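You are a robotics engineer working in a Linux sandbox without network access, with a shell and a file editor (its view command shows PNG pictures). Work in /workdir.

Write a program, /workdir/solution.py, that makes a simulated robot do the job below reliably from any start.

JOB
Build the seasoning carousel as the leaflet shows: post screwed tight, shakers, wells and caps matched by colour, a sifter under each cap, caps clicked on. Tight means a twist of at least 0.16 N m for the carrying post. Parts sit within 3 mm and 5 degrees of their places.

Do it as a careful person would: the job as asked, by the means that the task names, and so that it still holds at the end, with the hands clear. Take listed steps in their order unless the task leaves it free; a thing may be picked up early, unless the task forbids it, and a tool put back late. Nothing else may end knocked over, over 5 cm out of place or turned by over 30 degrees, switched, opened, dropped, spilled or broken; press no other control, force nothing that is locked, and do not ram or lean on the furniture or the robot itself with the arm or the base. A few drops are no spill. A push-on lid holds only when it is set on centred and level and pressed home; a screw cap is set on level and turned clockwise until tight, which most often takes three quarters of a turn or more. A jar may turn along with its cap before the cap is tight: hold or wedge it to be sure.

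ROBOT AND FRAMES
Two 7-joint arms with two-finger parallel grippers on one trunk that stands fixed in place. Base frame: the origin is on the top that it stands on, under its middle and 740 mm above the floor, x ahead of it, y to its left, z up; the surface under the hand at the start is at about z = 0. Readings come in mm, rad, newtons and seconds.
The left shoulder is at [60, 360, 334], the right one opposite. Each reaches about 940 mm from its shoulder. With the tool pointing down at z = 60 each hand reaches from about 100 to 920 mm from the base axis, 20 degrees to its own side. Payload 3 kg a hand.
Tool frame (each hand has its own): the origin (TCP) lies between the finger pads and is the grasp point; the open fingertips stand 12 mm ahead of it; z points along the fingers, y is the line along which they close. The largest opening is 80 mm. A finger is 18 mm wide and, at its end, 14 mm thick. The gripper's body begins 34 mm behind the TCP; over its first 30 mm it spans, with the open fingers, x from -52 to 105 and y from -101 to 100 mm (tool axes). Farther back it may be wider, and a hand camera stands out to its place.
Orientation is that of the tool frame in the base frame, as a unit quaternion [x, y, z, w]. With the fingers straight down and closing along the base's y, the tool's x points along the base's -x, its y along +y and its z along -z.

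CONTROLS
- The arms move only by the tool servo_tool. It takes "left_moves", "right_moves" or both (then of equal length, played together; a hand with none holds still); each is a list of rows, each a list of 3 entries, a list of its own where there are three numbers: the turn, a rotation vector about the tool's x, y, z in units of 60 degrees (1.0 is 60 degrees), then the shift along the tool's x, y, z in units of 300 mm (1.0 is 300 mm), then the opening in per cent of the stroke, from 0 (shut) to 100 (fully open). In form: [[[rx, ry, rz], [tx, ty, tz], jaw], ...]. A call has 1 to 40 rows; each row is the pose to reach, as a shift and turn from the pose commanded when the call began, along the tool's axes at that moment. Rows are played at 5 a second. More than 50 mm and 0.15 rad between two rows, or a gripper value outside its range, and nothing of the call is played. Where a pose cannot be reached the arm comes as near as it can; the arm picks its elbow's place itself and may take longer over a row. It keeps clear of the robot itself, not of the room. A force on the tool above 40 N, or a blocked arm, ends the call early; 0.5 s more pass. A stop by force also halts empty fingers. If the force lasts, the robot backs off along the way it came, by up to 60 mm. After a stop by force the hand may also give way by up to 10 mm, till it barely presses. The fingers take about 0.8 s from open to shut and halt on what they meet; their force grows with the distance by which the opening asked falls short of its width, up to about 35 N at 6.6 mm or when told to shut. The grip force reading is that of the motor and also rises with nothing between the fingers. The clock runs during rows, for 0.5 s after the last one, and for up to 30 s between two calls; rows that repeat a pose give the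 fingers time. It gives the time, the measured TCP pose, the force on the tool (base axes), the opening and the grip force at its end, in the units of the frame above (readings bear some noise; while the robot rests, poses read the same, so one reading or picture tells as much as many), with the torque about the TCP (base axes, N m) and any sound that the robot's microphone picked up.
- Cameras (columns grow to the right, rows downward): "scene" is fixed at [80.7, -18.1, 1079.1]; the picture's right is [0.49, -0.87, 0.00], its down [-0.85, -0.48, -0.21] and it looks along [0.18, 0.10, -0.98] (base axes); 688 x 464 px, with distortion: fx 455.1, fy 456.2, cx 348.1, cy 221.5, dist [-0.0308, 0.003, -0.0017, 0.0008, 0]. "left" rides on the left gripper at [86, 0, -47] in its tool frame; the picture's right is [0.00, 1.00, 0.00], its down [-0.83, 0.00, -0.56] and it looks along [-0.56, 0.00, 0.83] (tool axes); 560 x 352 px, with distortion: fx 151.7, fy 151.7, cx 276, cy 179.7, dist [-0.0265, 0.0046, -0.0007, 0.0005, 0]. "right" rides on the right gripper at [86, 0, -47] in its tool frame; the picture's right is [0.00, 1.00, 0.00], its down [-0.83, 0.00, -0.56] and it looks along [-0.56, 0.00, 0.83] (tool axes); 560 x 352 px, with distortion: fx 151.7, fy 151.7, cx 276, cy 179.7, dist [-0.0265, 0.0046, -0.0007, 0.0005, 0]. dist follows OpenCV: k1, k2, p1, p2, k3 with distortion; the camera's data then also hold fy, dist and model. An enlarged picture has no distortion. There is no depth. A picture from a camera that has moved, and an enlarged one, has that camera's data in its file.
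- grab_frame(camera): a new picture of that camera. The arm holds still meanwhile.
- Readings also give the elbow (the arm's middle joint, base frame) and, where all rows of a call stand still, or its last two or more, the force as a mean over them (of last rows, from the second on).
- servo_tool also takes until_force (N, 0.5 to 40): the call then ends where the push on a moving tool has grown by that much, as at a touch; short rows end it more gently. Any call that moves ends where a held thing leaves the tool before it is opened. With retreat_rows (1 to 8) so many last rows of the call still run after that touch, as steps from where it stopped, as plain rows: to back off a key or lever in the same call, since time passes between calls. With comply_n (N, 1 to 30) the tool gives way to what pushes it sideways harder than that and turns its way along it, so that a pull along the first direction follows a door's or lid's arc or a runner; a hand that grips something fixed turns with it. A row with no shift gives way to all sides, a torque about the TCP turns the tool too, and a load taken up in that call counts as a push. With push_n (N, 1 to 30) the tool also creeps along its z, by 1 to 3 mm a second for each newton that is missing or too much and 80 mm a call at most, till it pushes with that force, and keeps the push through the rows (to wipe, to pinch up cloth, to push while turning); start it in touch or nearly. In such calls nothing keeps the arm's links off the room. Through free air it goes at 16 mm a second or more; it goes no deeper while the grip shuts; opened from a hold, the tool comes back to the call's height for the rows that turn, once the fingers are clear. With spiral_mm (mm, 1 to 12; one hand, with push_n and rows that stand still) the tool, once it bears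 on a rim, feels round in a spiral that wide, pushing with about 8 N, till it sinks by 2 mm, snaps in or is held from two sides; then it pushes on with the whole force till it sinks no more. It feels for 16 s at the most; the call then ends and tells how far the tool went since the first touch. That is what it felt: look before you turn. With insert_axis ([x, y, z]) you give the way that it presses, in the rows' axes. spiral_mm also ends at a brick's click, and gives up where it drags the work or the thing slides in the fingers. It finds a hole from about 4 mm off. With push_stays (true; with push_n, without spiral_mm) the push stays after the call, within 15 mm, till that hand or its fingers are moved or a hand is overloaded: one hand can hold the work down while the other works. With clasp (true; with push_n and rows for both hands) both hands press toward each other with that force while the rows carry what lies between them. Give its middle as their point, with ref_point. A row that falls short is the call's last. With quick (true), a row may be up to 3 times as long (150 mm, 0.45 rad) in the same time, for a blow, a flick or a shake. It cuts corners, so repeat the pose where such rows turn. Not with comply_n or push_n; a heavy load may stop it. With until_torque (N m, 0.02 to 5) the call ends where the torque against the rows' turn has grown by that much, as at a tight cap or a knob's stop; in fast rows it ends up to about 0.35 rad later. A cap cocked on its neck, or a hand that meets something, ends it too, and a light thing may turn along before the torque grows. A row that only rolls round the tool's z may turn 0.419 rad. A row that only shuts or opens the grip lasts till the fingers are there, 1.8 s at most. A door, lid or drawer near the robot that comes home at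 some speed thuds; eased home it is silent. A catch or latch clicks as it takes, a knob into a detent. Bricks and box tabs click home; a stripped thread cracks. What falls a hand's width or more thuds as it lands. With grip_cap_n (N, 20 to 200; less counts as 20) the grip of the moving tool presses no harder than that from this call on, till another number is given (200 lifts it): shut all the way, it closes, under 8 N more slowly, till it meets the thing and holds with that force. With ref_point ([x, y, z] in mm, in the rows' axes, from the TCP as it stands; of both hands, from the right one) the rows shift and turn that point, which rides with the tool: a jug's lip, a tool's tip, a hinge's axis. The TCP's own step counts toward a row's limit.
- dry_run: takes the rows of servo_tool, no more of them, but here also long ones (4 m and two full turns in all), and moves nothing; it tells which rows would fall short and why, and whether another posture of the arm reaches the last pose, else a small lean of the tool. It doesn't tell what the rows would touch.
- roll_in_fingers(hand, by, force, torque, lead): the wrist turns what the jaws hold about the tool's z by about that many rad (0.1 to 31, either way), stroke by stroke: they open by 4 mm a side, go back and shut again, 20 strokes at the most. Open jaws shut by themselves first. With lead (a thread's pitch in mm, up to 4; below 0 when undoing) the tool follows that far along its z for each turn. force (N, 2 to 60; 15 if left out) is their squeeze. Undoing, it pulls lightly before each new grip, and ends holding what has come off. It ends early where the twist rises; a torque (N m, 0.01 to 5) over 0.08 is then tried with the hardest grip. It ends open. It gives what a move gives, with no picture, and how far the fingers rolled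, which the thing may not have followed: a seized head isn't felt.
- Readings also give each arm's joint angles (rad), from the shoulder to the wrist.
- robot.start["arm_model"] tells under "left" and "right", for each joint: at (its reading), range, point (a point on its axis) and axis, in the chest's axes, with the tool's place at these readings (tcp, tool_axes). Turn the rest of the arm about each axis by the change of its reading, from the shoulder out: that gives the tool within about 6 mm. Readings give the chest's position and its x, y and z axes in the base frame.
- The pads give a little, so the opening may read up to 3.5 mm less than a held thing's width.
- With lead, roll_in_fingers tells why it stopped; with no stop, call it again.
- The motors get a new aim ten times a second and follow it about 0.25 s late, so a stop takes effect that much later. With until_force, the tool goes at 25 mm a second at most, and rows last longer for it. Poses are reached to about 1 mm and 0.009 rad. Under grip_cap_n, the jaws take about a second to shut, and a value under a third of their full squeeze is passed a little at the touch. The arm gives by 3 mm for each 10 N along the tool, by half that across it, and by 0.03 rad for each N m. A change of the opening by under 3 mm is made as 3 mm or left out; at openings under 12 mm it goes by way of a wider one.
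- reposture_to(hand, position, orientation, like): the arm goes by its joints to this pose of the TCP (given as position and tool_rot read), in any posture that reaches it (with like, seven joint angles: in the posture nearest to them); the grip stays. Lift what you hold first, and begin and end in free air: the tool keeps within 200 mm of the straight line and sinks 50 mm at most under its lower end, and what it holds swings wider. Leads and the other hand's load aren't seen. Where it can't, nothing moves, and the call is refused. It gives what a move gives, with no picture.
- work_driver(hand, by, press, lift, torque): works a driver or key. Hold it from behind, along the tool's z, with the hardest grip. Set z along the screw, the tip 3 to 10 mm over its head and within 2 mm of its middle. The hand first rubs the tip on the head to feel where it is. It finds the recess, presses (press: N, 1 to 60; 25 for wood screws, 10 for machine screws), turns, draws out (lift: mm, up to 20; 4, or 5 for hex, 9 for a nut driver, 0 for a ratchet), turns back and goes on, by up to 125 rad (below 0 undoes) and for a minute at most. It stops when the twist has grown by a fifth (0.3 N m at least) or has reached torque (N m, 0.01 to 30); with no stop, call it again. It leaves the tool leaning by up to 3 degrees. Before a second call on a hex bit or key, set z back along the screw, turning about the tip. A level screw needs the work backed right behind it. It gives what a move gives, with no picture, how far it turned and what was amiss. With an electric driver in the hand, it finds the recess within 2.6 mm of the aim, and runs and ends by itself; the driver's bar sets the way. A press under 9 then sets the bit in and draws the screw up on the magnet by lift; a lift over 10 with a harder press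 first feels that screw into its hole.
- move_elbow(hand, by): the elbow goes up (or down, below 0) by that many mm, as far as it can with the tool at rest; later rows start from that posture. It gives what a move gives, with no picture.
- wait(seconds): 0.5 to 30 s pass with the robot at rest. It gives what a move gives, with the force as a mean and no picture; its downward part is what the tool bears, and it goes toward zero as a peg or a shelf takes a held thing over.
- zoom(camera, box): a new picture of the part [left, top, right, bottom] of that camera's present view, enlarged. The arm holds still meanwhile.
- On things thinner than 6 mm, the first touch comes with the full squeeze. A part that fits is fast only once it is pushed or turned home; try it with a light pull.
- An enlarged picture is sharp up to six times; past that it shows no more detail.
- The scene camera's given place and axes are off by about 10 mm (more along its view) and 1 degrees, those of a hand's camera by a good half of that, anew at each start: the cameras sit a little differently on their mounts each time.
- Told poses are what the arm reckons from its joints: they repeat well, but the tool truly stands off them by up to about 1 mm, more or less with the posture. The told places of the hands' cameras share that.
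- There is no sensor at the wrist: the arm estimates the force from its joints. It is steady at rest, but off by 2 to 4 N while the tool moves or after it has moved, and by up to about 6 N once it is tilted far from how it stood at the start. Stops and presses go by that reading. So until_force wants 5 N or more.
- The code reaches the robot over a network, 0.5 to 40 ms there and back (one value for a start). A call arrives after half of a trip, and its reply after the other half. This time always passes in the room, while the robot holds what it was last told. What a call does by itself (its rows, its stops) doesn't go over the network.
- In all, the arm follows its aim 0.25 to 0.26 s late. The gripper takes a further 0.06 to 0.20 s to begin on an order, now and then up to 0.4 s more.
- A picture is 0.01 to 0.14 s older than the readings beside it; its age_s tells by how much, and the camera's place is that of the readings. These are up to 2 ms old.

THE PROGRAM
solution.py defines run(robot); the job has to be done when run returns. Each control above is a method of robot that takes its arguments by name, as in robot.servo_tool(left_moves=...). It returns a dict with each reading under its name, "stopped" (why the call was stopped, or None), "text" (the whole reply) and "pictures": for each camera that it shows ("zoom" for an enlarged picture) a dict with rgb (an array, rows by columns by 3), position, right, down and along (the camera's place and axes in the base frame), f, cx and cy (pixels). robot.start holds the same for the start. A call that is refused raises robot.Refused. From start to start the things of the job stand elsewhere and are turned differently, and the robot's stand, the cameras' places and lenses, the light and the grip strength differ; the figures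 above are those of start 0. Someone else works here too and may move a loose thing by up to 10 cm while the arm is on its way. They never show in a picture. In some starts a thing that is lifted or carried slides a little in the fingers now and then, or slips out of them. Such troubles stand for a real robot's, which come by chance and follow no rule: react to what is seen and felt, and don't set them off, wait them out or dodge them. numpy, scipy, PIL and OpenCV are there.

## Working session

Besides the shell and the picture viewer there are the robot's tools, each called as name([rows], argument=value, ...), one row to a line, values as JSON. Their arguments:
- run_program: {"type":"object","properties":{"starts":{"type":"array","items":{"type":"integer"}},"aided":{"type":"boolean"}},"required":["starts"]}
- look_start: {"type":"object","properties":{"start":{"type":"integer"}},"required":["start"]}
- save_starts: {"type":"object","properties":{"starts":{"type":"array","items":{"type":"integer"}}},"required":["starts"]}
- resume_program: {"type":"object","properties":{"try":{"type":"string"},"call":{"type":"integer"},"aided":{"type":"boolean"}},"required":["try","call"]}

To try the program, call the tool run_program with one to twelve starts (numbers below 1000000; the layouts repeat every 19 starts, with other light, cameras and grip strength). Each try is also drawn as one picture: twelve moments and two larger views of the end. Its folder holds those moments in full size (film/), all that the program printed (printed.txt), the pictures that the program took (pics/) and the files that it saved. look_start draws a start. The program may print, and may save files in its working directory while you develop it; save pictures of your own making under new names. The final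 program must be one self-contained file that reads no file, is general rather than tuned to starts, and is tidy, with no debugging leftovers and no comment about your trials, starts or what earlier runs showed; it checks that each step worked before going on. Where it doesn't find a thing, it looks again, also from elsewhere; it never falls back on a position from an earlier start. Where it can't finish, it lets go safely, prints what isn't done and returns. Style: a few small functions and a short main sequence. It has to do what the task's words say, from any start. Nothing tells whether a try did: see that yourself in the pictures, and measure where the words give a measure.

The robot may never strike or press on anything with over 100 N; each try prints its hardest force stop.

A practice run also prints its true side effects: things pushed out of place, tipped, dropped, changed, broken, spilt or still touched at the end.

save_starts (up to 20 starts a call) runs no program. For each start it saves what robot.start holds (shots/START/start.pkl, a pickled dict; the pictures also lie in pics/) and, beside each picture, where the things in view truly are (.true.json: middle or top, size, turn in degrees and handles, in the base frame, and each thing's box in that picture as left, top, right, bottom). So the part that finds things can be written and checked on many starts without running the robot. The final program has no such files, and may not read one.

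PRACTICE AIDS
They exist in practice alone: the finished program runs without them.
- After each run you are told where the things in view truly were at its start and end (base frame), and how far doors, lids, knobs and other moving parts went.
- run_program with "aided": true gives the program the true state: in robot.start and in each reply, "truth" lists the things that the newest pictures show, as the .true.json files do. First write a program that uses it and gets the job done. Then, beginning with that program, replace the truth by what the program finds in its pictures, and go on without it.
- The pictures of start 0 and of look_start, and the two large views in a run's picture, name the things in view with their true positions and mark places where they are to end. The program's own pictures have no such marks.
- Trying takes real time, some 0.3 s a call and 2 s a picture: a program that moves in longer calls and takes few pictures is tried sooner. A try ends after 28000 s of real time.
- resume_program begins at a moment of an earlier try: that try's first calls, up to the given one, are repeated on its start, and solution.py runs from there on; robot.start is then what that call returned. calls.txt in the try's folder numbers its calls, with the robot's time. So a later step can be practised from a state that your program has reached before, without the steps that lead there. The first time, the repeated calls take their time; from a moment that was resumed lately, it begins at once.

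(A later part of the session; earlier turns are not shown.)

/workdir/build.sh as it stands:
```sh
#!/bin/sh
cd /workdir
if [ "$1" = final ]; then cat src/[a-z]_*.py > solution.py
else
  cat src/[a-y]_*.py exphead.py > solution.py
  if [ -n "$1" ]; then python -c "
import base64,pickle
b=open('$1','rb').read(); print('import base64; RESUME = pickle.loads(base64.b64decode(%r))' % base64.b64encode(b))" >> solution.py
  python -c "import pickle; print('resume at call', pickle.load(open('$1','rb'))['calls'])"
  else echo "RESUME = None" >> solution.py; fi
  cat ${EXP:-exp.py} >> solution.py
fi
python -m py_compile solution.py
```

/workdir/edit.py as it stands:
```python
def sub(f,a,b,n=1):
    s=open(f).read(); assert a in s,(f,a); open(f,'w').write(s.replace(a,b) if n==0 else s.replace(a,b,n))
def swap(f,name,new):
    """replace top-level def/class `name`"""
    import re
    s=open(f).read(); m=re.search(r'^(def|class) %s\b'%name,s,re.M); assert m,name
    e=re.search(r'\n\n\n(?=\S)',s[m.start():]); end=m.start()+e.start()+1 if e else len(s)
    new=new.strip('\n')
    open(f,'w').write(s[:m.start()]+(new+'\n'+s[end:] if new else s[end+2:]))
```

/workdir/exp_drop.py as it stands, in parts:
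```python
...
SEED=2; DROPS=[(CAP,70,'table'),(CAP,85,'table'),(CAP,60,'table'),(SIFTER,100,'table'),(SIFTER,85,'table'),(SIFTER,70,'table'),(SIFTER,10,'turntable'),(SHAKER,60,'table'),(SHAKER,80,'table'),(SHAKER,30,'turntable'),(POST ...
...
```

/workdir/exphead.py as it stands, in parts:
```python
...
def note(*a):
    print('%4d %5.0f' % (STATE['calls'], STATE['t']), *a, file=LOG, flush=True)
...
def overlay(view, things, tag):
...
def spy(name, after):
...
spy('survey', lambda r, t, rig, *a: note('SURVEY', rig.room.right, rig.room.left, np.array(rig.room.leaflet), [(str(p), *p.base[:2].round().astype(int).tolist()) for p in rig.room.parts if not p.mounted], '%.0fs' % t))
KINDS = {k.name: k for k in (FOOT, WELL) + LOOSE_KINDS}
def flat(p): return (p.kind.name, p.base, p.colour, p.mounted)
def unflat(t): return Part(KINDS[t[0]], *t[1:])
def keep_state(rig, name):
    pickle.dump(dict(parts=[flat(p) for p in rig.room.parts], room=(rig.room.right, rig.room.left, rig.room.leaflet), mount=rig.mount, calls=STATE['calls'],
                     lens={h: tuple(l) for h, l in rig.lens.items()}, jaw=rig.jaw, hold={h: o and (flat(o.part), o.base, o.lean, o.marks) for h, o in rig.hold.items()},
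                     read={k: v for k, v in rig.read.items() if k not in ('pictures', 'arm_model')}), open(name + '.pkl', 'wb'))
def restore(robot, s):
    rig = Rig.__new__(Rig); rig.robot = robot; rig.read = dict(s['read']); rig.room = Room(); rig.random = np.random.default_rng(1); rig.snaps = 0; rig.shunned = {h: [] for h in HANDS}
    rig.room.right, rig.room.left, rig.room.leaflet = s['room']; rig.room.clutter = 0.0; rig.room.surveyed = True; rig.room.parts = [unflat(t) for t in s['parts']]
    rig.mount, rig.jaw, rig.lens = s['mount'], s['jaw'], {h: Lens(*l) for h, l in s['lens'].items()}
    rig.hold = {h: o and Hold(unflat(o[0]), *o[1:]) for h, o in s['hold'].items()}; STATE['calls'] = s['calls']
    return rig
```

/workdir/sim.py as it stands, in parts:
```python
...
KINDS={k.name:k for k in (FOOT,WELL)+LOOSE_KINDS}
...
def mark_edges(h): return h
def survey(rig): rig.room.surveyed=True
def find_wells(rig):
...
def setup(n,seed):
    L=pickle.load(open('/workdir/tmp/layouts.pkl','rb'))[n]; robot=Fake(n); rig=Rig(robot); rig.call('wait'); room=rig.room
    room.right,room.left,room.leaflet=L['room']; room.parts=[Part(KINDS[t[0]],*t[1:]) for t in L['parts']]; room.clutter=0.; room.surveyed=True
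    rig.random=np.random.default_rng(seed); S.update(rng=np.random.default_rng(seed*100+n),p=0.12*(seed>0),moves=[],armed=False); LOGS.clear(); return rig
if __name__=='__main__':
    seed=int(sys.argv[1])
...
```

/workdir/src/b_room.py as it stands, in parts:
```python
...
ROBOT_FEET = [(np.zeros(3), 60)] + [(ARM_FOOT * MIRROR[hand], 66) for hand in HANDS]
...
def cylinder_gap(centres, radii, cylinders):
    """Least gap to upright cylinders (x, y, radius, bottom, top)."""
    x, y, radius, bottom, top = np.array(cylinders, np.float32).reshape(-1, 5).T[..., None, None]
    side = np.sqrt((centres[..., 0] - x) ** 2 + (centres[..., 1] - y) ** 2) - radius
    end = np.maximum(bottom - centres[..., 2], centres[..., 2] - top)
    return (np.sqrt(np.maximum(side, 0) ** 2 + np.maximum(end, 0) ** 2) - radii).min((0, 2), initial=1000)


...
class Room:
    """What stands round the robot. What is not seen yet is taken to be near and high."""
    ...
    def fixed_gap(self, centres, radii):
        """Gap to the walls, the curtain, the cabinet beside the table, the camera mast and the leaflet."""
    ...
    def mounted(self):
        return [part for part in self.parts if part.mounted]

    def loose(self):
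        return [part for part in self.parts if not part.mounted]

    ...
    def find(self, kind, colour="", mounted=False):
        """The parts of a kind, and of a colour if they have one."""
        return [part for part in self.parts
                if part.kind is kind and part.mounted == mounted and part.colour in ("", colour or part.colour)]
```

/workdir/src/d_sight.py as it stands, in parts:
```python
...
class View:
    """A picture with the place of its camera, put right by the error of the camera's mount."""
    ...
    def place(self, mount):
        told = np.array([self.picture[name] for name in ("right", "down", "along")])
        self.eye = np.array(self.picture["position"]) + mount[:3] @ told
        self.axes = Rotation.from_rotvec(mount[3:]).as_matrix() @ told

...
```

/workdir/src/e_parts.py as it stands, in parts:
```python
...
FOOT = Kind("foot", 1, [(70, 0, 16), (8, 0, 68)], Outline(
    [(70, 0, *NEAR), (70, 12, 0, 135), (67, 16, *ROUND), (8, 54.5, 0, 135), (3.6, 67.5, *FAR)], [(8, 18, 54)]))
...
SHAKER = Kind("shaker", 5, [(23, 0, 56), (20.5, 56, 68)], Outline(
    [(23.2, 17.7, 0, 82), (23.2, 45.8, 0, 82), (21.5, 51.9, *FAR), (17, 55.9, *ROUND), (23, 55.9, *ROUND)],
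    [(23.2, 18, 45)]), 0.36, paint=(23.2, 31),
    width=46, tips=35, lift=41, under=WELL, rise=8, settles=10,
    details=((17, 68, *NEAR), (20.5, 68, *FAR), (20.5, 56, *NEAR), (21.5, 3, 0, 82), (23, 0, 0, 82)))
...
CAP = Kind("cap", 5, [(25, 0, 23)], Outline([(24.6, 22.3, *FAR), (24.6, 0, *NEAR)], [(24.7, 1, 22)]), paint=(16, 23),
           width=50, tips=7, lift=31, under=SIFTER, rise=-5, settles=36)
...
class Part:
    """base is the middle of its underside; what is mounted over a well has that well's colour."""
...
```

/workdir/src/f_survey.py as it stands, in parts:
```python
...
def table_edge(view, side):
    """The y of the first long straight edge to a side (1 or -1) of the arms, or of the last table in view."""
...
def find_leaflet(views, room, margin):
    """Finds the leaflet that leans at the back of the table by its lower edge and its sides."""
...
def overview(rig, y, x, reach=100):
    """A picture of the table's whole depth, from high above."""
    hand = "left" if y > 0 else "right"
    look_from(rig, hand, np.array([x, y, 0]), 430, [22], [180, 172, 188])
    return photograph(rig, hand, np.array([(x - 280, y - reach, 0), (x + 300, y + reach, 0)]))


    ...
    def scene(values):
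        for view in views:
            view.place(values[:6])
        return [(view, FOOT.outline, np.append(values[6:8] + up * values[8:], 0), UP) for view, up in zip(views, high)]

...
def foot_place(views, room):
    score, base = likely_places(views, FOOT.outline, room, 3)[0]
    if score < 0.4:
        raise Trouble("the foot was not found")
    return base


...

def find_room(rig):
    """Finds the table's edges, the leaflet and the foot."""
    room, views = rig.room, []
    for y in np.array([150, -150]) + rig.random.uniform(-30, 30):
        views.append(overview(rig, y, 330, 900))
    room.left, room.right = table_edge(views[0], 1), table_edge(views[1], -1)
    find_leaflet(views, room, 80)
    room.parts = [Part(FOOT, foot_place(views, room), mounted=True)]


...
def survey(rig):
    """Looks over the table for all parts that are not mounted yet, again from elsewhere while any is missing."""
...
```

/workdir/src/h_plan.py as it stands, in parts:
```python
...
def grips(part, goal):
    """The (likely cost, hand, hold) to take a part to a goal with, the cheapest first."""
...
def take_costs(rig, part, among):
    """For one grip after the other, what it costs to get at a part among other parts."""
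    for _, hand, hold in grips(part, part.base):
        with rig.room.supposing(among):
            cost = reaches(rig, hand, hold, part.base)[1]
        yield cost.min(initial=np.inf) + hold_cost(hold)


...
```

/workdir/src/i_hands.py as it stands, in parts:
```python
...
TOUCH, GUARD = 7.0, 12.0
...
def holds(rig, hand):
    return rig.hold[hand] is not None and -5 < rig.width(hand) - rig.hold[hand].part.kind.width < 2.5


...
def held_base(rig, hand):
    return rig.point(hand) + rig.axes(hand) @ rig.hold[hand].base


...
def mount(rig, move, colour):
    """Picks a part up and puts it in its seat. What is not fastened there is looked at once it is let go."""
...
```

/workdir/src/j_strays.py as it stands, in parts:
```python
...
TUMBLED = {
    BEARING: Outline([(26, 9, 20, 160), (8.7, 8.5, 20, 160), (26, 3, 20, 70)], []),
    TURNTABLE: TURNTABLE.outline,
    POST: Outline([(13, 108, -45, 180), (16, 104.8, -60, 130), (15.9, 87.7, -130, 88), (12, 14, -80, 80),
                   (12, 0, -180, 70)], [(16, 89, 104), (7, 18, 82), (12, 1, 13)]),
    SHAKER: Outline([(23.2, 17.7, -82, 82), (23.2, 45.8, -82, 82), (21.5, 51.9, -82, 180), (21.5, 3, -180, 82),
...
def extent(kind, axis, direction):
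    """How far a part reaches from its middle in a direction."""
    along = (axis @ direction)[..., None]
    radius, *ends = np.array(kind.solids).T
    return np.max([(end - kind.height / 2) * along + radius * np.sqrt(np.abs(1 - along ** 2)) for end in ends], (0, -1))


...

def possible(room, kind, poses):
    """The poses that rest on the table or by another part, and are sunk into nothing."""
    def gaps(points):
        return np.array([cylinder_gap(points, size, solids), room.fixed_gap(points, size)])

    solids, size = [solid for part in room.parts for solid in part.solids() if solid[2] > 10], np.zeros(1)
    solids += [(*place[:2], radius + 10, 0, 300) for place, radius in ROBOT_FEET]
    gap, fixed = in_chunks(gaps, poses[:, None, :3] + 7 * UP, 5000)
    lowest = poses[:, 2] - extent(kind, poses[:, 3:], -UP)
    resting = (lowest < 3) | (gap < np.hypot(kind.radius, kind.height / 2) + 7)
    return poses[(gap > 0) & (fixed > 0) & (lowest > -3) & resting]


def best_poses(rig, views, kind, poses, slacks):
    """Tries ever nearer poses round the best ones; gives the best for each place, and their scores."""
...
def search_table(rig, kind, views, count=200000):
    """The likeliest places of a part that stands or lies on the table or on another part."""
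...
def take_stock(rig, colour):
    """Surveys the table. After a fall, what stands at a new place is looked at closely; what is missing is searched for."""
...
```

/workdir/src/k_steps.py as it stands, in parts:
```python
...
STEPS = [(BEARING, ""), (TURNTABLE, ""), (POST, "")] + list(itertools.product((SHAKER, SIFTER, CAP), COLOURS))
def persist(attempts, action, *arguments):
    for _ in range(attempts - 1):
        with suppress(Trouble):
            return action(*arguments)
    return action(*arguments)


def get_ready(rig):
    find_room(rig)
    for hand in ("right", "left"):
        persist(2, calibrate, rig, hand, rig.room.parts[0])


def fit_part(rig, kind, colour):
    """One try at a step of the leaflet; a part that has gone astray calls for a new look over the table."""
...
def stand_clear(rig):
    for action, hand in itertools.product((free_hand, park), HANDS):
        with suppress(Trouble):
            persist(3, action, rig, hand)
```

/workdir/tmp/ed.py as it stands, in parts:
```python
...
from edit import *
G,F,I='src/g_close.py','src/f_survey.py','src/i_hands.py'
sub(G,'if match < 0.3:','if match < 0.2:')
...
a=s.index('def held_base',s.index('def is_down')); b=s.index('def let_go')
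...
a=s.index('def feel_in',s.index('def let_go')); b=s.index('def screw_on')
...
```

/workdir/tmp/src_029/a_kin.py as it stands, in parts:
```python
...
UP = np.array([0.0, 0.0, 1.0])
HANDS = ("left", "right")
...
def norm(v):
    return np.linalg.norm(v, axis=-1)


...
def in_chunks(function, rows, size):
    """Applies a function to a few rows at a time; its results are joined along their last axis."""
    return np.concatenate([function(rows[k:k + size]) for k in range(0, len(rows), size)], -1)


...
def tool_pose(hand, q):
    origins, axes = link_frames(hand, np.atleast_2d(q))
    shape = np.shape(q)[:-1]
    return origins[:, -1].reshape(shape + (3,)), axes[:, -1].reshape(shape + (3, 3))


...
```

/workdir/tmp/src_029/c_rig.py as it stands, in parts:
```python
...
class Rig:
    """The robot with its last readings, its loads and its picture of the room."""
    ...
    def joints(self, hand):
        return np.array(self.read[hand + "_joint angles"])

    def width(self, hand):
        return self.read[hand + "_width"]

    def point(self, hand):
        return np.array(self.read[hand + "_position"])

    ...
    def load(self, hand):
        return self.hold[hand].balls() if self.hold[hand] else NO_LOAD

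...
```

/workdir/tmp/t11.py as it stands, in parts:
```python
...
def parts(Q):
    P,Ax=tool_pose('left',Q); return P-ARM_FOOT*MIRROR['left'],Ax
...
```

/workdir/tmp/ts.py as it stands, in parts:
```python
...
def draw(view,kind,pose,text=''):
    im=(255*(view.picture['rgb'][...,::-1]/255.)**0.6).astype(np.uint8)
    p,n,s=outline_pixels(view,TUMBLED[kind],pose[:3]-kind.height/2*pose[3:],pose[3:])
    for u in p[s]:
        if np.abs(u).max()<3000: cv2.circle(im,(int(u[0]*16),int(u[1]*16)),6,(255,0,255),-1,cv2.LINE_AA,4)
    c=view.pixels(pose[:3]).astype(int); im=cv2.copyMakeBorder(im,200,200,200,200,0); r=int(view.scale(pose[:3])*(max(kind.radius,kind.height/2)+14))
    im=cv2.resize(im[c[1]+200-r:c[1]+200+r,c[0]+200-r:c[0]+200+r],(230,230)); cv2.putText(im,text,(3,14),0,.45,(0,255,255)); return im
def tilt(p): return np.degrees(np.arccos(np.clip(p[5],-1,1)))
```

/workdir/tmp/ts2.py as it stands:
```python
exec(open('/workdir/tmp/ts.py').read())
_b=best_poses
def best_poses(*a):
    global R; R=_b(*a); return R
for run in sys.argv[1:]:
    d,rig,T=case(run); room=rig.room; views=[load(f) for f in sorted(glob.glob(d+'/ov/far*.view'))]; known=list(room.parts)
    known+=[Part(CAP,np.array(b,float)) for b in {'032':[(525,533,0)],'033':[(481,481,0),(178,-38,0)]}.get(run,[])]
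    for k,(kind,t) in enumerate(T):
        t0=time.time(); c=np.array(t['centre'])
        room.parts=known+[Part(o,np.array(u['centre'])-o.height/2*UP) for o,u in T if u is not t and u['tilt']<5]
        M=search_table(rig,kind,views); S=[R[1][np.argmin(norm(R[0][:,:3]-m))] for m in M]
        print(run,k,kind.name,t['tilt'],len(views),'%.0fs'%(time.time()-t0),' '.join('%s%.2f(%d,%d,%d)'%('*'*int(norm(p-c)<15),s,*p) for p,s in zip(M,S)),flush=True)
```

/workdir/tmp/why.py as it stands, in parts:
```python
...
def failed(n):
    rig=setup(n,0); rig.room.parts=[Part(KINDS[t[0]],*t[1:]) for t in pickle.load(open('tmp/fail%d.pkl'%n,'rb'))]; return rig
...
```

```bash
cd /workdir && ./lg.sh 029_start129 170 | tail -30; cat > tmp/r129.py <<'E'
exec(open('/workdir/sim.py').read().split("if __name__")[0])
s=pickle.load(open('/workdir/runs/029_start129/failed.pkl','rb'))
rig=setup(15,0); room=rig.room; room.right,room.left,room.leaflet=s['room']; room.parts=[Part(KINDS[t[0]],*t[1:]) for t in s['parts']]
print(s['room'],[(str(p),p.base.round(1)) for p in room.loose()])
part=room.find(CAP,'blue')[0]
for among,name in ((room.parts,'all'),(room.mounted(),'mounted'),([],'none')):
    for rep in range(2):
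        print(name,[(h[0],o.lean,round(c,1)) for (_,h,o),c in zip(grips(part,part.base),take_costs(rig,part,among)) if c<99])
E
python tmp/r129.py
```

```text
== 029_start129
86 STEP 0 bearing
102 SURVEY 18
117 REFUSED reposture_to was refused: it found no way there; nothing moved
442 STEP 11 sifter black
451 !! locate sifter [144.25 232.84 0.] q 0.06 #78
452 !! fit_part the sifter is not where it was
468 SURVEY 7
519 STEP 12 sifter green
520 PLAN sifter [174. 317. 0.] -> [320. 84. 0.] left 57 cost 10.5 1.4s
571 STEP 13 cap blue
572 !! fit_part the blue cap is out of reach
572 !! fit_part the blue cap is out of reach
572 !! fit_part the blue cap is out of reach
572 !! fit_part the blue cap is out of reach
572 !! fit_part the blue cap is out of reach
572 !! fit_part the blue cap is out of reach
572 !! fit_part the blue cap is out of reach
572 next_move(rig, kind, colour), colour)
<run_path>.Trouble: the blue cap is out of reach
(np.float64(-696.0), np.float64(504.0), (np.float64(475.35997600048), np.float64(61.9964001199984), np.float64(-0.01999999999999935), 460.0)) [('yellow cap', array([ 164., -226.,    0.])), ('red cap', array([ 236., -315.,    0.])), ('blue cap', array([ 106., -478.,    0.])), ('black cap', array([ 147., -569.,    0.])), ('green cap', array([ 235., -434.,    0.]))]
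all []
all []
mounted []
mounted []
none []
none []
```

```bash
cd /workdir && cat >> tmp/r129.py <<'E'
print('---')
for right in (-696,-728,-900):
  room.right=right
  for pos in ((106,-478),(108,-478),(110,-478),(114,-462),(100,-480),(95,-490),(100,-460)):
    part.base=np.array([*pos,0.])
    print(right,pos,[(h[0],o.lean,round(c,1)) for (_,h,o),c in zip(grips(part,part.base),take_costs(rig,part,[])) if c<99])
E
python tmp/r129.py | sed -n '/---/,$p' | sed 's/np.float64//g'; python - <<'E'
import json,glob
import numpy as np
for d in sorted(glob.glob('/workdir/shots/*')):
    try: T=json.load(open(glob.glob(d+'/pics/*scene.true.json')[0]))
    except Exception as e: continue
    T=T.get('things',T) if isinstance(T,dict) else T
    o=[(round(min(np.hypot(t['centre'][0]-60,abs(t['centre'][1])-360),999)),t['name'],[round(x) for x in t['centre'][:2]]) for t in T if 'centre' in t]
    print(d.split('/')[-1],sorted(o)[:2])
E
```

```text
---
-696 (106, -478) []
-696 (108, -478) []
-696 (110, -478) [('r', 52, (4.5)), ('r', 57, (5.7))]
-696 (114, -462) []
-696 (100, -480) []
-696 (95, -490) []
-696 (100, -460) []
-728 (106, -478) [('r', 52, (4.4)), ('r', 57, (5.5))]
-728 (108, -478) [('r', 52, (4.4)), ('r', 57, (5.4))]
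-728 (110, -478) [('r', 52, (4.3)), ('r', 57, (5.3))]
-728 (114, -462) [('r', 57, (5.4))]
-728 (100, -480) [('r', 52, (4.4)), ('r', 57, (5.6))]
-728 (95, -490) [('r', 52, (4.1)), ('r', 57, (5.4))]
-728 (100, -460) []
-900 (106, -478) [('r', 52, (4.4)), ('r', 57, (4.7))]
-900 (108, -478) [('r', 52, (4.4)), ('r', 57, (4.7))]
-900 (110, -478) [('r', 52, (4.3)), ('r', 57, (4.6))]
-900 (114, -462) [('r', 57, (5.4))]
-900 (100, -480) [('r', 52, (4.4)), ('r', 57, (4.7))]
-900 (95, -490) [('r', 52, (3.9)), ('r', 57, (4.3))]
-900 (100, -460) []
0 [(126, 'sifter', [116, 247]), (146, 'sifter', [167, 460])]
1 [(127, 'shaker cap', [181, -323]), (161, 'shaker cap', [211, -417])]
10 [(121, 'sifter', [163, 297]), (124, 'sifter', [143, 452])]
11 [(114, 'sifter', [117, 459]), (159, 'sifter', [186, 263])]
12 [(139, 'sifter', [148, 252]), (171, 'sifter', [224, 313])]
13 [(131, 'shaker cap', [144, -260]), (140, 'shaker cap', [199, -341])]
14 [(121, 'sifter', [153, 283]), (172, 'shaker cap', [122, -200])]
15 [(123, 'sifter', [175, 317]), (152, 'sifter', [145, 234])]
16 [(151, 'sifter', [169, 465]), (156, 'sifter', [143, 228])]
17 [(134, 'shaker cap', [187, -318]), (163, 'shaker cap', [215, -411])]
18 [(147, 'sifter', [206, 377]), (154, 'sifter', [163, 246])]
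2 [(140, 'shaker cap', [198, -384]), (150, 'shaker cap', [134, -230])]
3 [(142, 'sifter', [167, 267]), (153, 'sifter', [212, 342])]
4 [(125, 'sifter', [108, 475]), (151, 'sifter', [206, 398])]
5 [(111, 'sifter', [128, 448]), (163, 'sifter', [162, 233])]
6 [(120, 'sifter', [173, 321]), (127, 'shaker cap', [110, -243])]
7 [(130, 'sifter', [165, 284]), (163, 'sifter', [196, 449])]
8 [(132, 'sifter', [147, 261]), (163, 'shaker cap', [124, -210])]
9 [(159, 'shaker cap', [119, -508]), (160, 'shaker cap', [217, -331])]
```

```bash
cd /workdir && for d in runs/0*_start*; do n=${d##*start}; l=$(grep -m1 SURVEY $d/log.txt 2>/dev/null | awk '{print $4,$5}'); [ -n "$l" ] && echo "$((n%19)) $n $l"; done | sort -n | uniq | awk '{a[$1]=a[$1]" | "$2": "$3" "$4} END{for(k in a) print k a[k]}' | sort -n | sed 's/\.0//g'; python - <<'E'
import json,glob
T=json.load(open(glob.glob('/workdir/shots/15/pics/*scene.true.json')[0]))
print([ (t['name'],t.get('centre') or t.get('top'),t.get('size')) for t in (T.get('things',T) if isinstance(T,dict) else T) if not any(k in t['name'] for k in ('shaker','sifter'))])
E
ls runs/029_start129/pics | head -5
```

```text
0 | 0: -432 804 | 114: -428 784
1 | 1: -808 416
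2 | 2: -820 404
3 | 117: -420 804 | 3: -424 796
4 | 118: -412 788 | 4: -436 808
5 | 5: -424 788 | 5: -428 788
6 | 6: -568 640
7 | 121: -412 820 | 7: -420 792
8 | 122: -420 816 | 8: -416 800
9 | 123: -812 396
10 | 10: -420 772 | 10: -420 776
11 | 125: -424 804
12 | 126: -424 800
13 | 127: -820 404 | 13: -856 404
14 | 128: -536 708 | 14: -528 696
15 | 129: -696 504 | 15: -724 520
16 | 130: -424 804 | 16: -412 796
17 | 131: -708 496 | 17: -740 512
18 | 132: -416 780 | 18: -432 784
[('thrust bearing', [304.0, -514.0, 5.0], [52.0, 52.0, 9.0]), ('turntable', [399.0, -336.0, 15.0], [196.0, 196.0, 30.0]), ('carrying post', [397.0, -534.0, 54.0], [32.0, 32.0, 108.0])]
000_left.json
000_left.png
000_right.json
000_right.png
000_scene.json
```

```bash
cd /workdir && ls runs/029_start129/pics | grep zoom | head -4; cat runs/029_start129/pics/$(ls runs/029_start129/pics | grep 'zoom.*json' | head -1) | tr -d '\n ' | cut -c1-500; cat > tmp/te.py <<'E'
exec(open('/workdir/tmp/ts.py').read())
import json
for d in sorted(glob.glob('/workdir/runs/02[89]_*')):
    s=pickle.load(open(d+'/state00.pkl','rb')); fs=sorted(glob.glob(d+'/pics/*zoom*.png'))[:2]; out=[]
    foot=s['parts'][0][1][1]
    for f,h,side in zip(fs,HANDS,(1,-1)):
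        j=json.load(open(f[:-4]+'.json')); j=j.get('camera',j) if 'position' not in j else j
        p=dict(j,rgb=cv2.imread(f)[...,::-1]); v=View(p,np.zeros(6)); a=table_edge(v,side); v.place(s['mount'][h]); out+=[round(a-foot),round(table_edge(v,side)-foot)]
    print(d[-12:],round(foot),out)
E
python tmp/te.py
```

```text
006_zoom.json
006_zoom.png
010_zoom.json
010_zoom.png
{"position":[324.1,159.5,430.1],"right":[0.1399,0.9902,-0.0002],"down":[0.9674,-0.1365,0.2133],"along":[0.2111,-0.03,-0.977],"f":146.4,"cx":277.0,"cy":179.4,"age_s":0.041}
028_start114 189 [595, 611, -617, -617]
028_start117 190 [610, 614, -610, -614]
028_start118 190 [598, 610, -602, -614]
028_start121 190 [630, 610, -602, -614]
028_start122 190 [630, 610, -610, -614]
028_start123 -210 [606, 614, -598, -610]
029_start125 190 [614, 610, -614, -618]
029_start126 190 [610, 614, -614, -614]
029_start127 -210 [614, 614, -610, -614]
029_start128 91 [617, 613, -627, -619]
029_start129 -110 [614, 614, -586, -614]
029_start130 190 [610, 610, -614, -614]
029_start131 -111 [607, 615, -597, -613]
029_start132 190 [590, 614, -606, -614]
```

```bash
cd /workdir && python - <<'E'
from edit import *
swap('src/f_survey.py','find_room','''
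def find_edges(rig, views):
    for view, hand in zip(views, HANDS):
        view.place(rig.mount[hand])
    rig.room.left, rig.room.right = table_edge(views[0], 1), table_edge(views[1], -1)


def find_room(rig):
    """Finds the table's edges, the leaflet and the foot; gives the views, one from each hand."""
    views = [overview(rig, y, 330, 900) for y in np.array([150, -150]) + rig.random.uniform(-30, 30)]
    find_edges(rig, views)
    find_leaflet(views, rig.room, 80)
    rig.room.parts = [Part(FOOT, foot_place(views, rig.room), mounted=True)]
    return views
''')
swap('src/k_steps.py','get_ready','''
def get_ready(rig):
    views = find_room(rig)
    for hand in ("right", "left"):
        persist(2, calibrate, rig, hand, rig.room.parts[0])
    find_edges(rig, views)
''')
swap('src/j_strays.py','possible','''
def possible(room, kind, poses):
    """The poses that rest on the table or by another part, and sink no deeper into one than into a well."""
    def gaps(points):
        return np.array([cylinder_gap(points, size, solids), room.fixed_gap(points, size)])

    solids = [(x, y, radius - 5, *span) for part in room.parts for x, y, radius, *span in part.solids() if radius > 10]
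    solids += [(*place[:2], radius + 10, 0, 300) for place, radius in ROBOT_FEET]
    lowest, highest = (poses[:, 2] + side * extent(kind, poses[:, 3:], side * UP) for side in (-1, 1))
    size, inside = np.zeros(1), np.c_[poses[:, :2], np.minimum(lowest + 13, highest - 6)]
    gap, fixed = in_chunks(gaps, inside[:, None], 5000)
    resting = (lowest < 3) | (gap < kind.radius + kind.height / 2 + 8)
    return poses[(gap > 0) & (fixed > 0) & (lowest > -3) & resting]
''')
sub('exphead.py',"o.lean, o.marks)","o.lean, o.tilt, o.marks)")
sub('exphead.py',"KINDS = {","""def stray_note(r, t, rig, kind, near):
    pose, views = r
    ns = [overlay(v, [(TUMBLED[kind], pose[:3] - kind.height / 2 * pose[3:], pose[3:])], 'stray ' + kind.name) for v in views[:2]]
    note('STRAY', kind.name, pose[:3].round(1), 'tilt %.0f' % np.degrees(np.arccos(pose[5])), 'score %.2f' % STATE['score'], '#%d' % ns[0], true_near(kind, pose[:3]), '%.0fs' % t)
def true_near(kind, mid):
    T = STATE.get('truth'); T = T.get('things', T) if isinstance(T, dict) else T
    T = [t for t in T or [] if kind.name in t['name'].split()[-1] and 'centre' in t]
    if not T: return ''
    t = min(T, key=lambda t: norm(np.array(t['centre']) - mid)); return 'TRUE %s tilt %s' % (t['centre'], t.get('tilt'))
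_best_poses = best_poses
def best_poses(rig, views, kind, poses, slacks):
    r = _best_poses(rig, views, kind, poses, slacks); STATE['score'] = r[1][0]; STATE['poses'] = r; STATE['bp'] = STATE.get('bp', 0) + 1
    pickle.dump(dict(kind=kind.name, views=[(dict(v.picture), v.eye, v.axes) for v in views], parts=[flat(p) for p in rig.room.parts], room=(rig.room.right, rig.room.left, rig.room.leaflet),
                     best=r, truth=STATE.get('truth')), open('ov/bp%02d_%d.fit' % (STATE['bp'], STATE['calls']), 'wb'))
    if slacks[-1] < 1 and r[1][0] < 0.38: note(' poor', kind.name, r[0][0], '%.2f' % r[1][0], true_near(kind, r[0][0][:3]))
    return r
spy('measure_stray', stray_note)
spy('search_table', lambda r, t, rig, kind, views: note('SEARCH', kind.name, ' '.join('%s %.2f' % (m.round(), STATE['poses'][1][norm(STATE['poses'][0][:, :3] - m).argmin()]) for m in r), '%.0fs' % t))
spy('plan_turn', lambda r, t, rig, part, pose: note('TURN', part, r[0].hand, 'lean %.0f tilt %.0f -> lean %.0f tilt %.0f' % (r[0].hold.lean, r[0].hold.tilt, r[1].lean, r[1].tilt), r[2].round(), 'cost %.1f %.0fs' % (r[0].cost, t)))
spy('see_to', lambda r, t, rig, kind, near: note('STANDS', rig.room.parts[-1], rig.room.parts[-1].base.round(1), rig.room.parts[-1].mounted))
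spy('turn_over', lambda *a: None)
KINDS = {""")
sub('exphead.py',"rig.room.clutter = 0.0; rig.room.surveyed = True;","rig.room.clutter, rig.room.surveyed, rig.room.shaken = s.get('flags', (0.0, len(s['parts']) > 1, False));")
sub('exphead.py',"mount=rig.mount,","flags=(rig.room.clutter, rig.room.surveyed, rig.room.shaken), mount=rig.mount,")
sub('sim.py',"def survey(rig): rig.room.surveyed=True","def take_stock(rig,colour): rig.room.surveyed=True")
E
timeout 570 python tmp/ts2.py 032 033
```

```text
032 0 cap 169 12 11s *1.19(265,-12,17) 0.94(322,-47,19) 0.90(386,-90,19)
032 1 post 87 12 16s *0.43(548,-163,13) 0.24(687,-416,51) 0.21(678,536,52)
032 2 bearing 20 12 9s *0.86(386,197,12) 0.63(341,24,18) 0.62(448,-41,17)
033 0 cap 90 12 10s *0.82(499,-275,23) 0.67(327,-143,21) 0.62(352,-72,19)
033 1 sifter 0 12 13s *0.70(385,-402,12) 0.61(326,-146,19) 0.53(355,-71,17)
033 2 sifter 0 12 13s *0.71(508,-459,10) 0.59(326,-146,19) 0.49(432,-75,17)
033 3 sifter 0 12 12s *0.69(340,-192,22) 0.62(326,-145,19) 0.47(431,-75,17)
033 4 shaker 90 12 16s *0.38(245,-115,21) 0.17(498,-273,24)
033 5 shaker 0 12 17s *0.67(410,-195,52) 0.39(245,-114,22) 0.17(498,-274,22)
033 6 post 87 12 16s *0.30(423,234,14)
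```

```bash
cd /workdir && cat > exp_fall_body.py <<'E'

FALL = dict(at=None, n=0)
def let_fall(rig, hand, why):
    note('FALL', rig.hold[hand].part, why, held_base(rig, hand).round()); FALL['at'] = None
    rows = lambda gap: {hand + '_moves': [[[0, 0, 0], [0, 0, 0], gap / 0.8]] * 2}
    _call2(rig, 'servo_tool', **rows(min(rig.width(hand) + 7, 80))); _call2(rig, 'servo_tool', **rows(0))
_call2 = Rig.call
def call(self, control, **a):
    hand = a.get('hand') or ('left' if 'left_moves' in a else 'right'); at = FALL['at']
    if at and control in ('servo_tool', 'reposture_to') and holds(self, hand):
        if control == 'reposture_to' and at == 'way':
            q = self.joints(hand) + FALL['rng'].uniform(0.15, 0.95) * (np.array(a['like']) - self.joints(hand)); p, r = tool_pose(hand, q)
            with suppress(Trouble): _call2(self, control, hand=hand, position=p.tolist(), like=q.tolist(), orientation=Rotation.from_matrix(r).as_quat().tolist())
            let_fall(self, hand, at)
        elif control == 'reposture_to' and at == 'stop': let_fall(self, hand, at)
        elif control == 'servo_tool' and at == 'there' and a.get('until_force') == GUARD: let_fall(self, hand, at)
        elif control == 'servo_tool' and at == 'over' and a.get('until_force') == TOUCH: let_fall(self, hand, at)
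        elif control == 'servo_tool' and at == 'up' and held_base(self, hand)[2] > 15: let_fall(self, hand, at)
    return _call2(self, control, **a)
Rig.call = call
_grasp = grasp
def grasp(rig, hand, hold):
    FALL['at'] = None; _grasp(rig, hand, hold); name = hold.part.kind.name
    if not hold.tilt and FALL['rng'].random() < CHANCE.get(name, 0) * 0.3 ** FALL['n']:
        FALL['at'] = FALL['rng'].choice(MOMENTS); FALL['n'] += 1
def run(robot):
    rig = restore(robot, RESUME) if RESUME else Rig(robot)
    FALL['rng'] = np.random.default_rng([SEED, int(abs(rig.point('left')).sum() * 10), int(robot.start['pictures']['left']['rgb'].sum()) if not RESUME else 0])
    try:
        if not RESUME: persist(3, get_ready, rig)
        for k, (kind, colour) in enumerate(STEPS[:LAST]):
            if rig.room.find(kind, colour, mounted=True): continue
            keep_state(rig, 'state%02d' % k); note('STEP', k, kind.name, colour); FALL['n'] = 0
            persist(7, fit_part, rig, kind, colour)
        keep_state(rig, 'state%02d' % (k + 1))
        note('DONE'); print('done')
    except Exception:
        note(traceback.format_exc()[-500:]); print('failed'); keep_state(rig, 'failed')
    stand_clear(rig)
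E
cat > mkfall.sh <<'E'
#!/bin/sh
(echo "SEED=0; LAST=18; MOMENTS=['way','way','way','stop','there','over','up']; CHANCE=dict.fromkeys('bearing turntable post shaker sifter cap'.split(), 0.3)"; echo "$1"; cat exp_fall_body.py) > exp_fall.py; EXP=exp_fall.py ./build.sh $2
E
chmod +x mkfall.sh; python - <<'E'
from edit import *
sub('exphead.py',"def keep_state(rig, name):\n","_take_stock = take_stock\ndef take_stock(rig, *a):\n    keep_state(rig, 'stock%d' % STATE['calls']); _take_stock(rig, *a)\ndef keep_state(rig, name):\n")
E
./mkfall.sh "SEED=1; LAST=8; CHANCE=dict(post=1,shaker=.8)" runs/029_start132/state02.pkl
```

```text
resume at call 236
```

resume_program(try="029_start132", call=236, aided=true)

```text
start 132: the program ran to its end; ended at 1250 s after 443 calls; force stops 0; side effects: none; picture: runs/034_start132/film.png
truly, at the start (base frame, mm): thrust bearing middle [328.0, -220.0, 5.0], turned -93.0 degrees; turntable middle [384.0, -27.0, 15.0], turned -68.0 degrees; salt shaker middle [415.0, 449.0, 34.0], turned -58.0 degrees; sifter middle [163.0, 246.0, 8.0], turned -122.0 degrees; sugar shaker middle [373.0, 635.0, 34.0], turned -56.0 degrees; sifter middle [206.0, 377.0, 8.0], turned -61.0 degrees; chilli shaker middle [331.0, 310.0, 34.0], turned -67.0 degrees; sifter middle [303.0, 379.0, 8.0], turned -89.0 degrees; pepper shaker middle [291.0, 533.0, 34.0], turned -83.0 degrees; cumin shaker middle [438.0, 271.0, 34.0], turned -100.0 degrees; carrying post middle [428.0, -201.0, 54.0], turned -70.0 degrees; shaker cap middle [124.0, -83.0, 11.0], turned -99.0 degrees; shaker cap middle [184.0, 164.0, 11.0], turned -84.0 degrees; shaker cap middle [214.0, 34.0, 11.0], turned -66.0 degrees; shaker cap middle [169.0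, -199.0, 11.0], turned -60.0 degrees; shaker cap middle [212.0, -57.0, 11.0], turned -97.0 degrees
truly, at the end (base frame, mm): thrust bearing middle [307.0, -124.0, 25.0], turned 120.0 degrees; turntable middle [301.0, 188.0, 31.0], turned -55.0 degrees; salt shaker middle [415.0, 449.0, 34.0], turned -58.0 degrees; sifter middle [521.0, -217.0, 8.0], turned -122.0 degrees; sugar shaker middle [373.0, 635.0, 34.0], turned -56.0 degrees; sifter middle [206.0, 377.0, 8.0], turned -61.0 degrees; chilli shaker middle [360.0, -173.0, 34.0], turned -48.0 degrees; sifter middle [303.0, 379.0, 8.0], turned -89.0 degrees; pepper shaker middle [291.0, 533.0, 34.0], turned -83.0 degrees; sifter middle [141.0, 447.0, 8.0], turned -69.0 degrees; cumin shaker middle [438.0, 271.0, 34.0], turned -100.0 degrees; sifter middle [188.0, 523.0, 8.0], turned -112.0 degrees; carrying post middle [301.0, 188.0, 110.0], turned -133.0 degrees; shaker cap middle [124.0, -83.0, 11.0], turned -99.0 degrees; shaker cap middle [360.0, -296.0, 11.0], turned 141.0 degrees; shaker cap middle [214.0, 34.0, 11.0], turned -66.0 degrees
failed
```

```bash
cd /workdir; ./lg.sh 034 200 | cut -c1-200 | head -60
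```

```text
== 034_start132
236 STEP 2 post
253 FALL post way [451. -12. 114.]
254 servo_tool right {} [441.7 -9.8 211.2] F [-0.5 0.1 0.1] w 39.0 heard: thud
257 !! fit_part the post is not held
308 SURVEY 14
327 STRAY cap [325.8 -219.2 11.9] tilt 172 score 0.41 #4 TRUE [360.0, -296.0, 11.0] tilt 0 48s
327 TURN black cap left lean 45 tilt -172 -> lean -37 tilt -90 [320. -116. 25.] cost 2.0 4s
343 lower [-0.1 -0.4 12.9] w 49.9
366 poor cap [302.54 -128.31 25.05 -0.84 -0.46 -0.28] 0.09 TRUE [360.0, -296.0, 11.0] tilt 0
366 !! measure_stray no cap lies there
366 !! see_to no cap lies there
366 SEARCH post [429. -102. 16.] 0.45 26s
390 STRAY post [432.2 -100.6 14.8] tilt 88 score 0.62 #6 TRUE [432.0, -101.0, 14.0] tilt 87 64s
390 TURN post left lean 0 tilt 88 -> lean 88 tilt 0 [340. -76. 0.] cost 1.8 1s
436 STRAY post [339.5 -76.1 54.4] tilt 0 score 0.59 #8 TRUE [340.0, -77.0, 54.0] tilt 0 37s
436 STANDS post [339.6 -76.3 0.] False
436 SEARCH shaker [205. -163. 22.] 0.38 [244. 230. 37.] 0.23 [247. 146. 38.] 0.21 26s
456 STRAY shaker [206. -163. 23.] tilt 89 score 0.57 #10 TRUE [206.0, -163.0, 23.0] tilt 90 60s
456 TURN red shaker left lean -15 tilt 89 -> lean 74 tilt 0 [360. -176. 0.] cost 3.3 1s
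471 lower [-0.5 0.5 10.3] w 44.8
499 STRAY shaker [360. -172.6 34.4] tilt 0 score 0.74 #12 TRUE [360.0, -173.0, 34.0] tilt 0 42s
499 STANDS red shaker [360. -172.4 0.] False
499 SEARCH cap [243. 151. 25.] 1.12 [243. 228. 24.] 1.09 [321. 123. 25.] 1.02 17s
514 STRAY cap [246.4 149.6 20.5] tilt 178 score 1.06 #14 TRUE [214.0, 34.0, 11.0] tilt 0 43s
514 !! plan_turn the fallen black cap is out of reach
514 !! turn_over the fallen black cap is out of reach
514 !! see_to the fallen black cap is out of reach
514 !! fit_part the fallen black cap is out of reach
529 loc turntable [300. 189.9 25.] d [0.7 -1. -0.] q 0.19 #19
533 lower [-0. 1.4 4.9] w 32.0
540 STEP 3 shaker blue
544 !! locate turntable [301.26 187.77 25.] q 0.16 #22
544 !! fit_part the turntable is not where it was
559 SURVEY 15
578 STRAY cap [162.9 -200.2 10.5] tilt 1 score 0.63 #23 TRUE [124.0, -83.0, 11.0] tilt 0 35s
578 STANDS black cap [162.7 -200. -0.] False
584 !! locate turntable [301.26 187.77 25.] q 0.13 #25
584 !! fit_part the turntable is not where it was
600 SURVEY 15
603 !! locate turntable [301.26 187.77 25.] q 0.14 #26
603 !! fit_part the turntable is not where it was
618 SURVEY 15
621 !! locate turntable [301.26 187.77 25.] q 0.10 #27
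621 !! fit_part the turntable is not where it was
636 SURVEY 15
640 !! locate turntable [301.26 187.77 25.] q 0.12 #28
640 !! fit_part the turntable is not where it was
655 SURVEY 15
658 !! locate turntable [301.26 187.77 25.] q 0.08 #29
658 !! fit_part the turntable is not where it was
673 SURVEY 15
677 !! locate turntable [301.26 187.77 25.] q 0.08 #30
677 !! fit_part the turntable is not where it was
<run_path>.Lost: the turntable is not where it was
```

```bash
cd /workdir && ./lg.sh 029_start132 150 all | sed -n '1,42p' | cut -c1-150; ls runs/029_start132 | tr '\n' ' '; ls runs/034_start132 | tr '\n' ' '; sed -n '100,104p' runs/029_start132/calls.txt | cut -c1-150
```

```text
== 029_start132
46 CAL right [3.5 1.38 -7.42] [-0.52 0.49 0.51] [299.95 190.32 0.]
86 CAL left [6.21 -0.11 -8.55] [0.25 -0.19 0.23] [299.77 190.02 0.]
86 STEP 0 bearing
103 SURVEY -416.0 780.0 [540.24 150. -0.04 460.] [('turntable', 383, -27), ('yellow cap', 183, 165), ('red cap', 213, 34), ('blue cap', 124, -83), ('g
103 PLAN bearing [326. -221. 0.] -> [300. 190. 23.] left -15 cost 2.7 12.4s
109 loc bearing [327.5 -220.1 0.3] d [1.5 0.9 0.3] q 0.95 #1
112 loc bearing [327.8 -220.4 0.5] d [0.3 -0.3 0.5] q 0.96 #2
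116 ref bearing 115 #3
122 loc foot [300.1 190. 0.1] d [0.3 -0. 0.1] q 0.53 #4
124 hold bearing [0. 0. 0. 0.] at [318.9 184.8 157.2] q 0.89 #5
126 lower [-0.3 -0.1 -0.2] w 49.9
128 hold bearing [0. 0. 0. 0.] at [299.8 189.9 22.8] q 0.62 #6
133 loc bearing [299.6 190.2 16.2] d [-0.2 0.3 0.2] q 0.80 #7
133 STEP 1 turntable
134 PLAN red shaker [330. 309. 0.] -> [320. -196. 0.] left 15 cost 1.3 2.4s
140 loc red shaker [330.9 310.6 -0.1] d [0.9 1.6 -0.1] q 0.68 #8
143 loc red shaker [330.8 310.4 0.] d [-0.1 -0.2 0.] q 0.70 #9
147 ref red shaker 237 #10
153 hold red shaker [0. 0. 0. 0.] at [338.6 -191.2 113.6] q 0.79 #11
155 lower [-0.1 -0.5 0.1] w 46.1
160 loc red shaker [319.3 -196.3 -0.2] d [-0.6 0.2 -0.2] q 0.72 #12
160 PLAN yellow cap [183. 165. 0.] -> [360. -296. 0.] right 0 cost 2.0 5.5s
167 loc yellow cap [183.8 164.5 -0.] d [0.8 -0.5 -0.] q 0.85 #13
170 loc yellow cap [183.8 164.4 -0.] d [0. -0.1 -0.] q 0.91 #14
174 ref yellow cap 58 #15
180 hold yellow cap [0. 0. 0. 0.] at [359.8 -296.6 106.1] q 0.82 #16
182 lower [-0.7 -0.5 0.1] w 49.3
187 loc yellow cap [359. -295.8 0.] d [-0.3 0.7 0.] q 0.87 #17
187 PLAN sifter [160. 245. 0.] -> [520. -216. 0.] right -15 cost 2.2 1.3s
192 loc sifter [162.2 246.3 0.2] d [2.2 1.3 0.2] q 0.91 #18
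195 loc sifter [162.2 246.5 0.2] d [0.1 0.2 0.2] q 0.67 #19
199 ref sifter 93 #20
205 hold sifter [0. 0. 0. 0.] at [535. -226.7 92.7] q 0.78 #21
207 lower [0.1 -0.2 -0.2] w 39.7
212 loc sifter [520.1 -216.6 0.3] d [0. -0.4 0.3] q 0.86 #22
212 PLAN turntable [383. -27. 0.] -> [300. 190. 25.] right 0 cost 0.8 1.8s
215 loc turntable [384. -26.8 0.3] d [1. 0.2 0.3] q 0.73 #23
218 loc turntable [384. -26.8 0.4] d [0. -0. 0.4] q 0.54 #24
222 ref turntable 128 #25
227 hold turntable [0. 0. 0. 0.] at [299.4 191.5 152.8] q 0.84 #26
229 lower [-0. 0.1 -0.2] w 33.6
calls.txt film film.png log.txt ov pics printed.txt solution.py state00.pkl state01.pkl state02.pkl state03.pkl state04.pkl state05.pkl state06.pkl state07.pkl state08.pkl state09.pkl state10.pkl state11.pkl state12.pkl state13.pkl state14.pkl state15.pkl state16.pkl state17.pkl state18.pkl calls.txt failed.pkl film film.png log.txt ov pics printed.txt solution.py state02.pkl state03.pkl stock258.pkl stock544.pkl stock584.pkl stock603.pkl stock621.pkl stock640.pkl stock658.pkl 100 135.4 s reposture_to
101 137.1 s reposture_to
102 138.2 s wait
103 138.2 s zoom
104 162.6 s reposture_to
```

View /workdir/runs/034_start132/film.png

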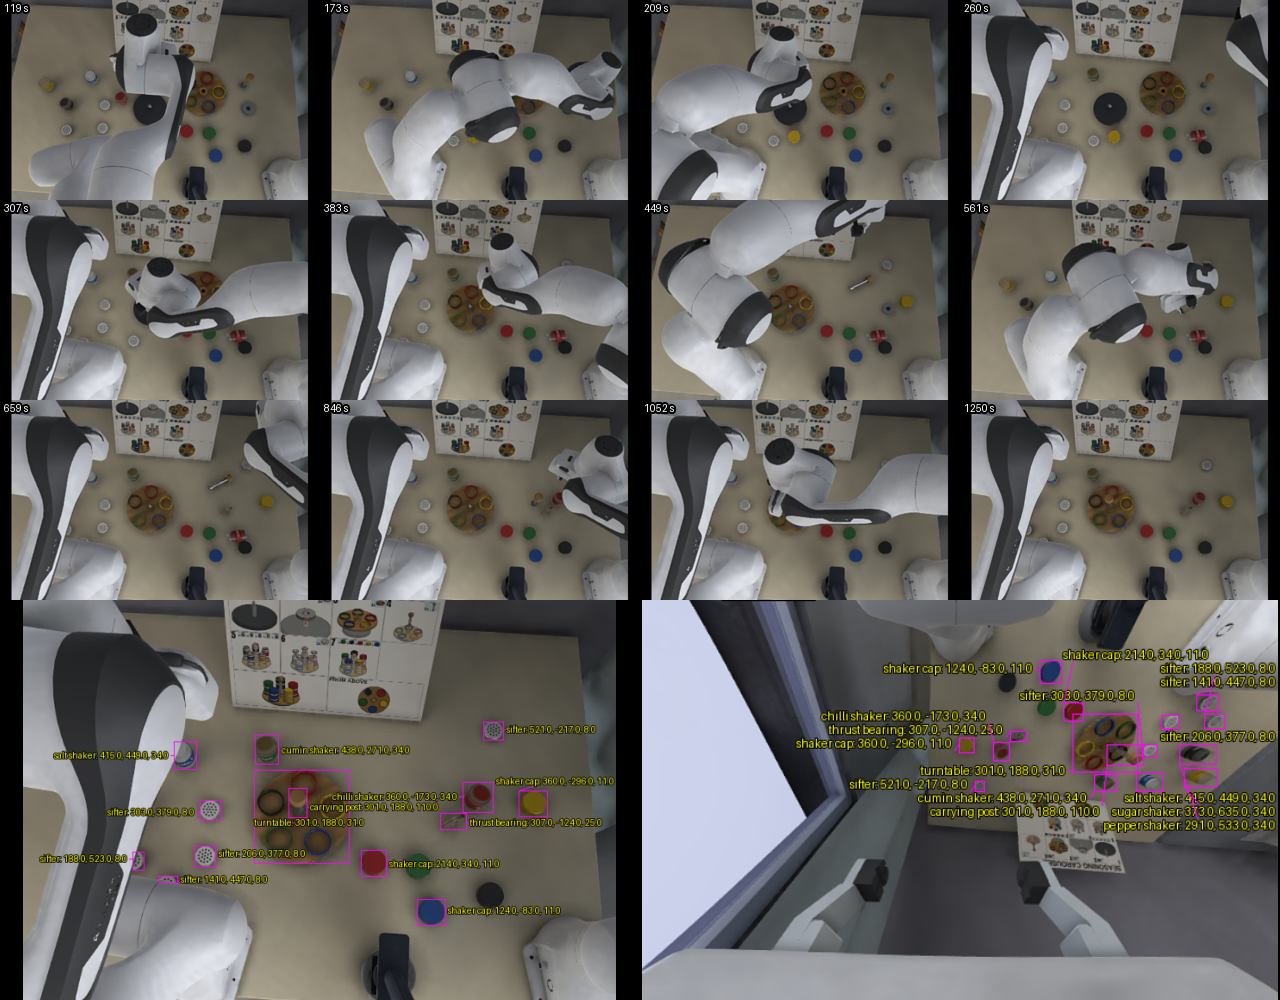

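```bash
cd /workdir && python - <<'E'
from edit import *
swap('src/j_strays.py','possible','''
def possible(room, kind, poses):
    """The poses that rest on the table or by another part, and are sunk into nothing but a well that takes them."""
    def gaps(points):
        return np.array([cylinder_gap(points, size, solids), room.fixed_gap(points, size)])

    solids = [(x, y, radius - 5, *span) for part in room.parts for x, y, radius, *span in part.solids() if radius > 10]
    solids += [(*place[:2], radius + 10, 0, 300) for place, radius in ROBOT_FEET]
    size, lowest = np.zeros(1), poses[:, 2] - extent(kind, poses[:, 3:], -UP)
    lower_end = poses[:, :3] - kind.height / 2 * np.sign(poses[:, 5:]) * poses[:, 3:]
    gap, fixed = in_chunks(gaps, lower_end[:, None] + (13 if kind.radius <= SHAKER.radius else 2) * UP, 5000)
    resting = (lowest < 3) | (gap < kind.radius + kind.height + 8)
    return poses[(gap > 0) & (fixed > 0) & (lowest > -3) & resting]
''')
E
cat > tmp/tf.py <<'E'
"""tf.py run:NN ...: redo a saved fit"""
exec(open('/workdir/tmp/ts.py').read())
_b=best_poses
def best_poses(*a):
    global R; R=_b(*a); return R
def fitcase(a):
    run,n=a.split(':'); d=pickle.load(open(glob.glob('/workdir/runs/%s*/ov/bp%02d_*.fit'%(run,int(n)))[0],'rb')); room=Room(); room.right,room.left,room.leaflet=d['room']
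    room.parts=[Part(KINDS[t[0]],*t[1:]) for t in d['parts']]; views=[]
    for p,e,x in d['views']: v=View(p,np.zeros(6)); v.eye,v.axes=e,x; views.append(v)
    return d,types.SimpleNamespace(room=room,random=np.random.default_rng(int(os.environ.get('SEED',0)))),views,KINDS[d['kind']]
if __name__=='__main__':
  ims=[]
  for a in sys.argv[1:]:
    d,rig,views,kind=fitcase(a); t0=time.time()
    if len(views)>4:
        M=search_table(rig,kind,views); P=[R[0][np.argmin(norm(R[0][:,:3]-m))] for m in M]; S=[R[1][np.argmin(norm(R[0][:,:3]-m))] for m in M]
        print(a,kind.name,' '.join('%.2f(%d,%d,%d t%d)'%(s,*p[:3],tilt(p)) for p,s in zip(P,S)),'%.0fs'%(time.time()-t0))
    else:
        poses=np.c_[rig.random.normal(d['best'][0][0,:3],10,(30000,3)),Rotation.random(30000,rig.random).apply(UP)]
        P,S=best_poses(rig,views,kind,poses,(3,2.5,2,1.5,1,0.7,0.5)); print(a,kind.name,len(views),P[0,:3].round(1),'tilt %.0f score %.2f'%(tilt(P[0]),S[0]),'was',d['best'][0][0,:3].round(1),'%.2f'%d['best'][1][0],'%.0fs'%(time.time()-t0))
        ims+=[draw(v,kind,P[0],a) for v in views]
  if ims: ims+=[ims[0]*0]*(-len(ims)%4); cv2.imwrite('/workdir/tmp/m.png',np.vstack([np.hstack(ims[i:i+4]) for i in range(0,len(ims),4)]))
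E
ls runs/034*/ov/*.fit | xargs -n1 basename | tr '\n' ' '; python tmp/tf.py 034:9 034:10 034:1
```

```text
bp01_327.fit bp02_366.fit bp03_366.fit bp04_390.fit bp05_436.fit bp06_436.fit bp07_456.fit bp08_499.fit bp09_499.fit bp10_514.fit bp11_578.fit 034:9 cap 1.12(244,149,24 t177) 1.10(243,226,24 t174) 1.05(319,123,25 t172) 13s
034:10 cap 4 [245.9 149.8  19.9] tilt 175 score 1.07 was [246.4 149.6  20.5] 1.06 2s
034:1 cap 4 [ 325.4 -219.    12. ] tilt 172 score 0.41 was [ 325.8 -219.2   11.9] 0.41 2s
```

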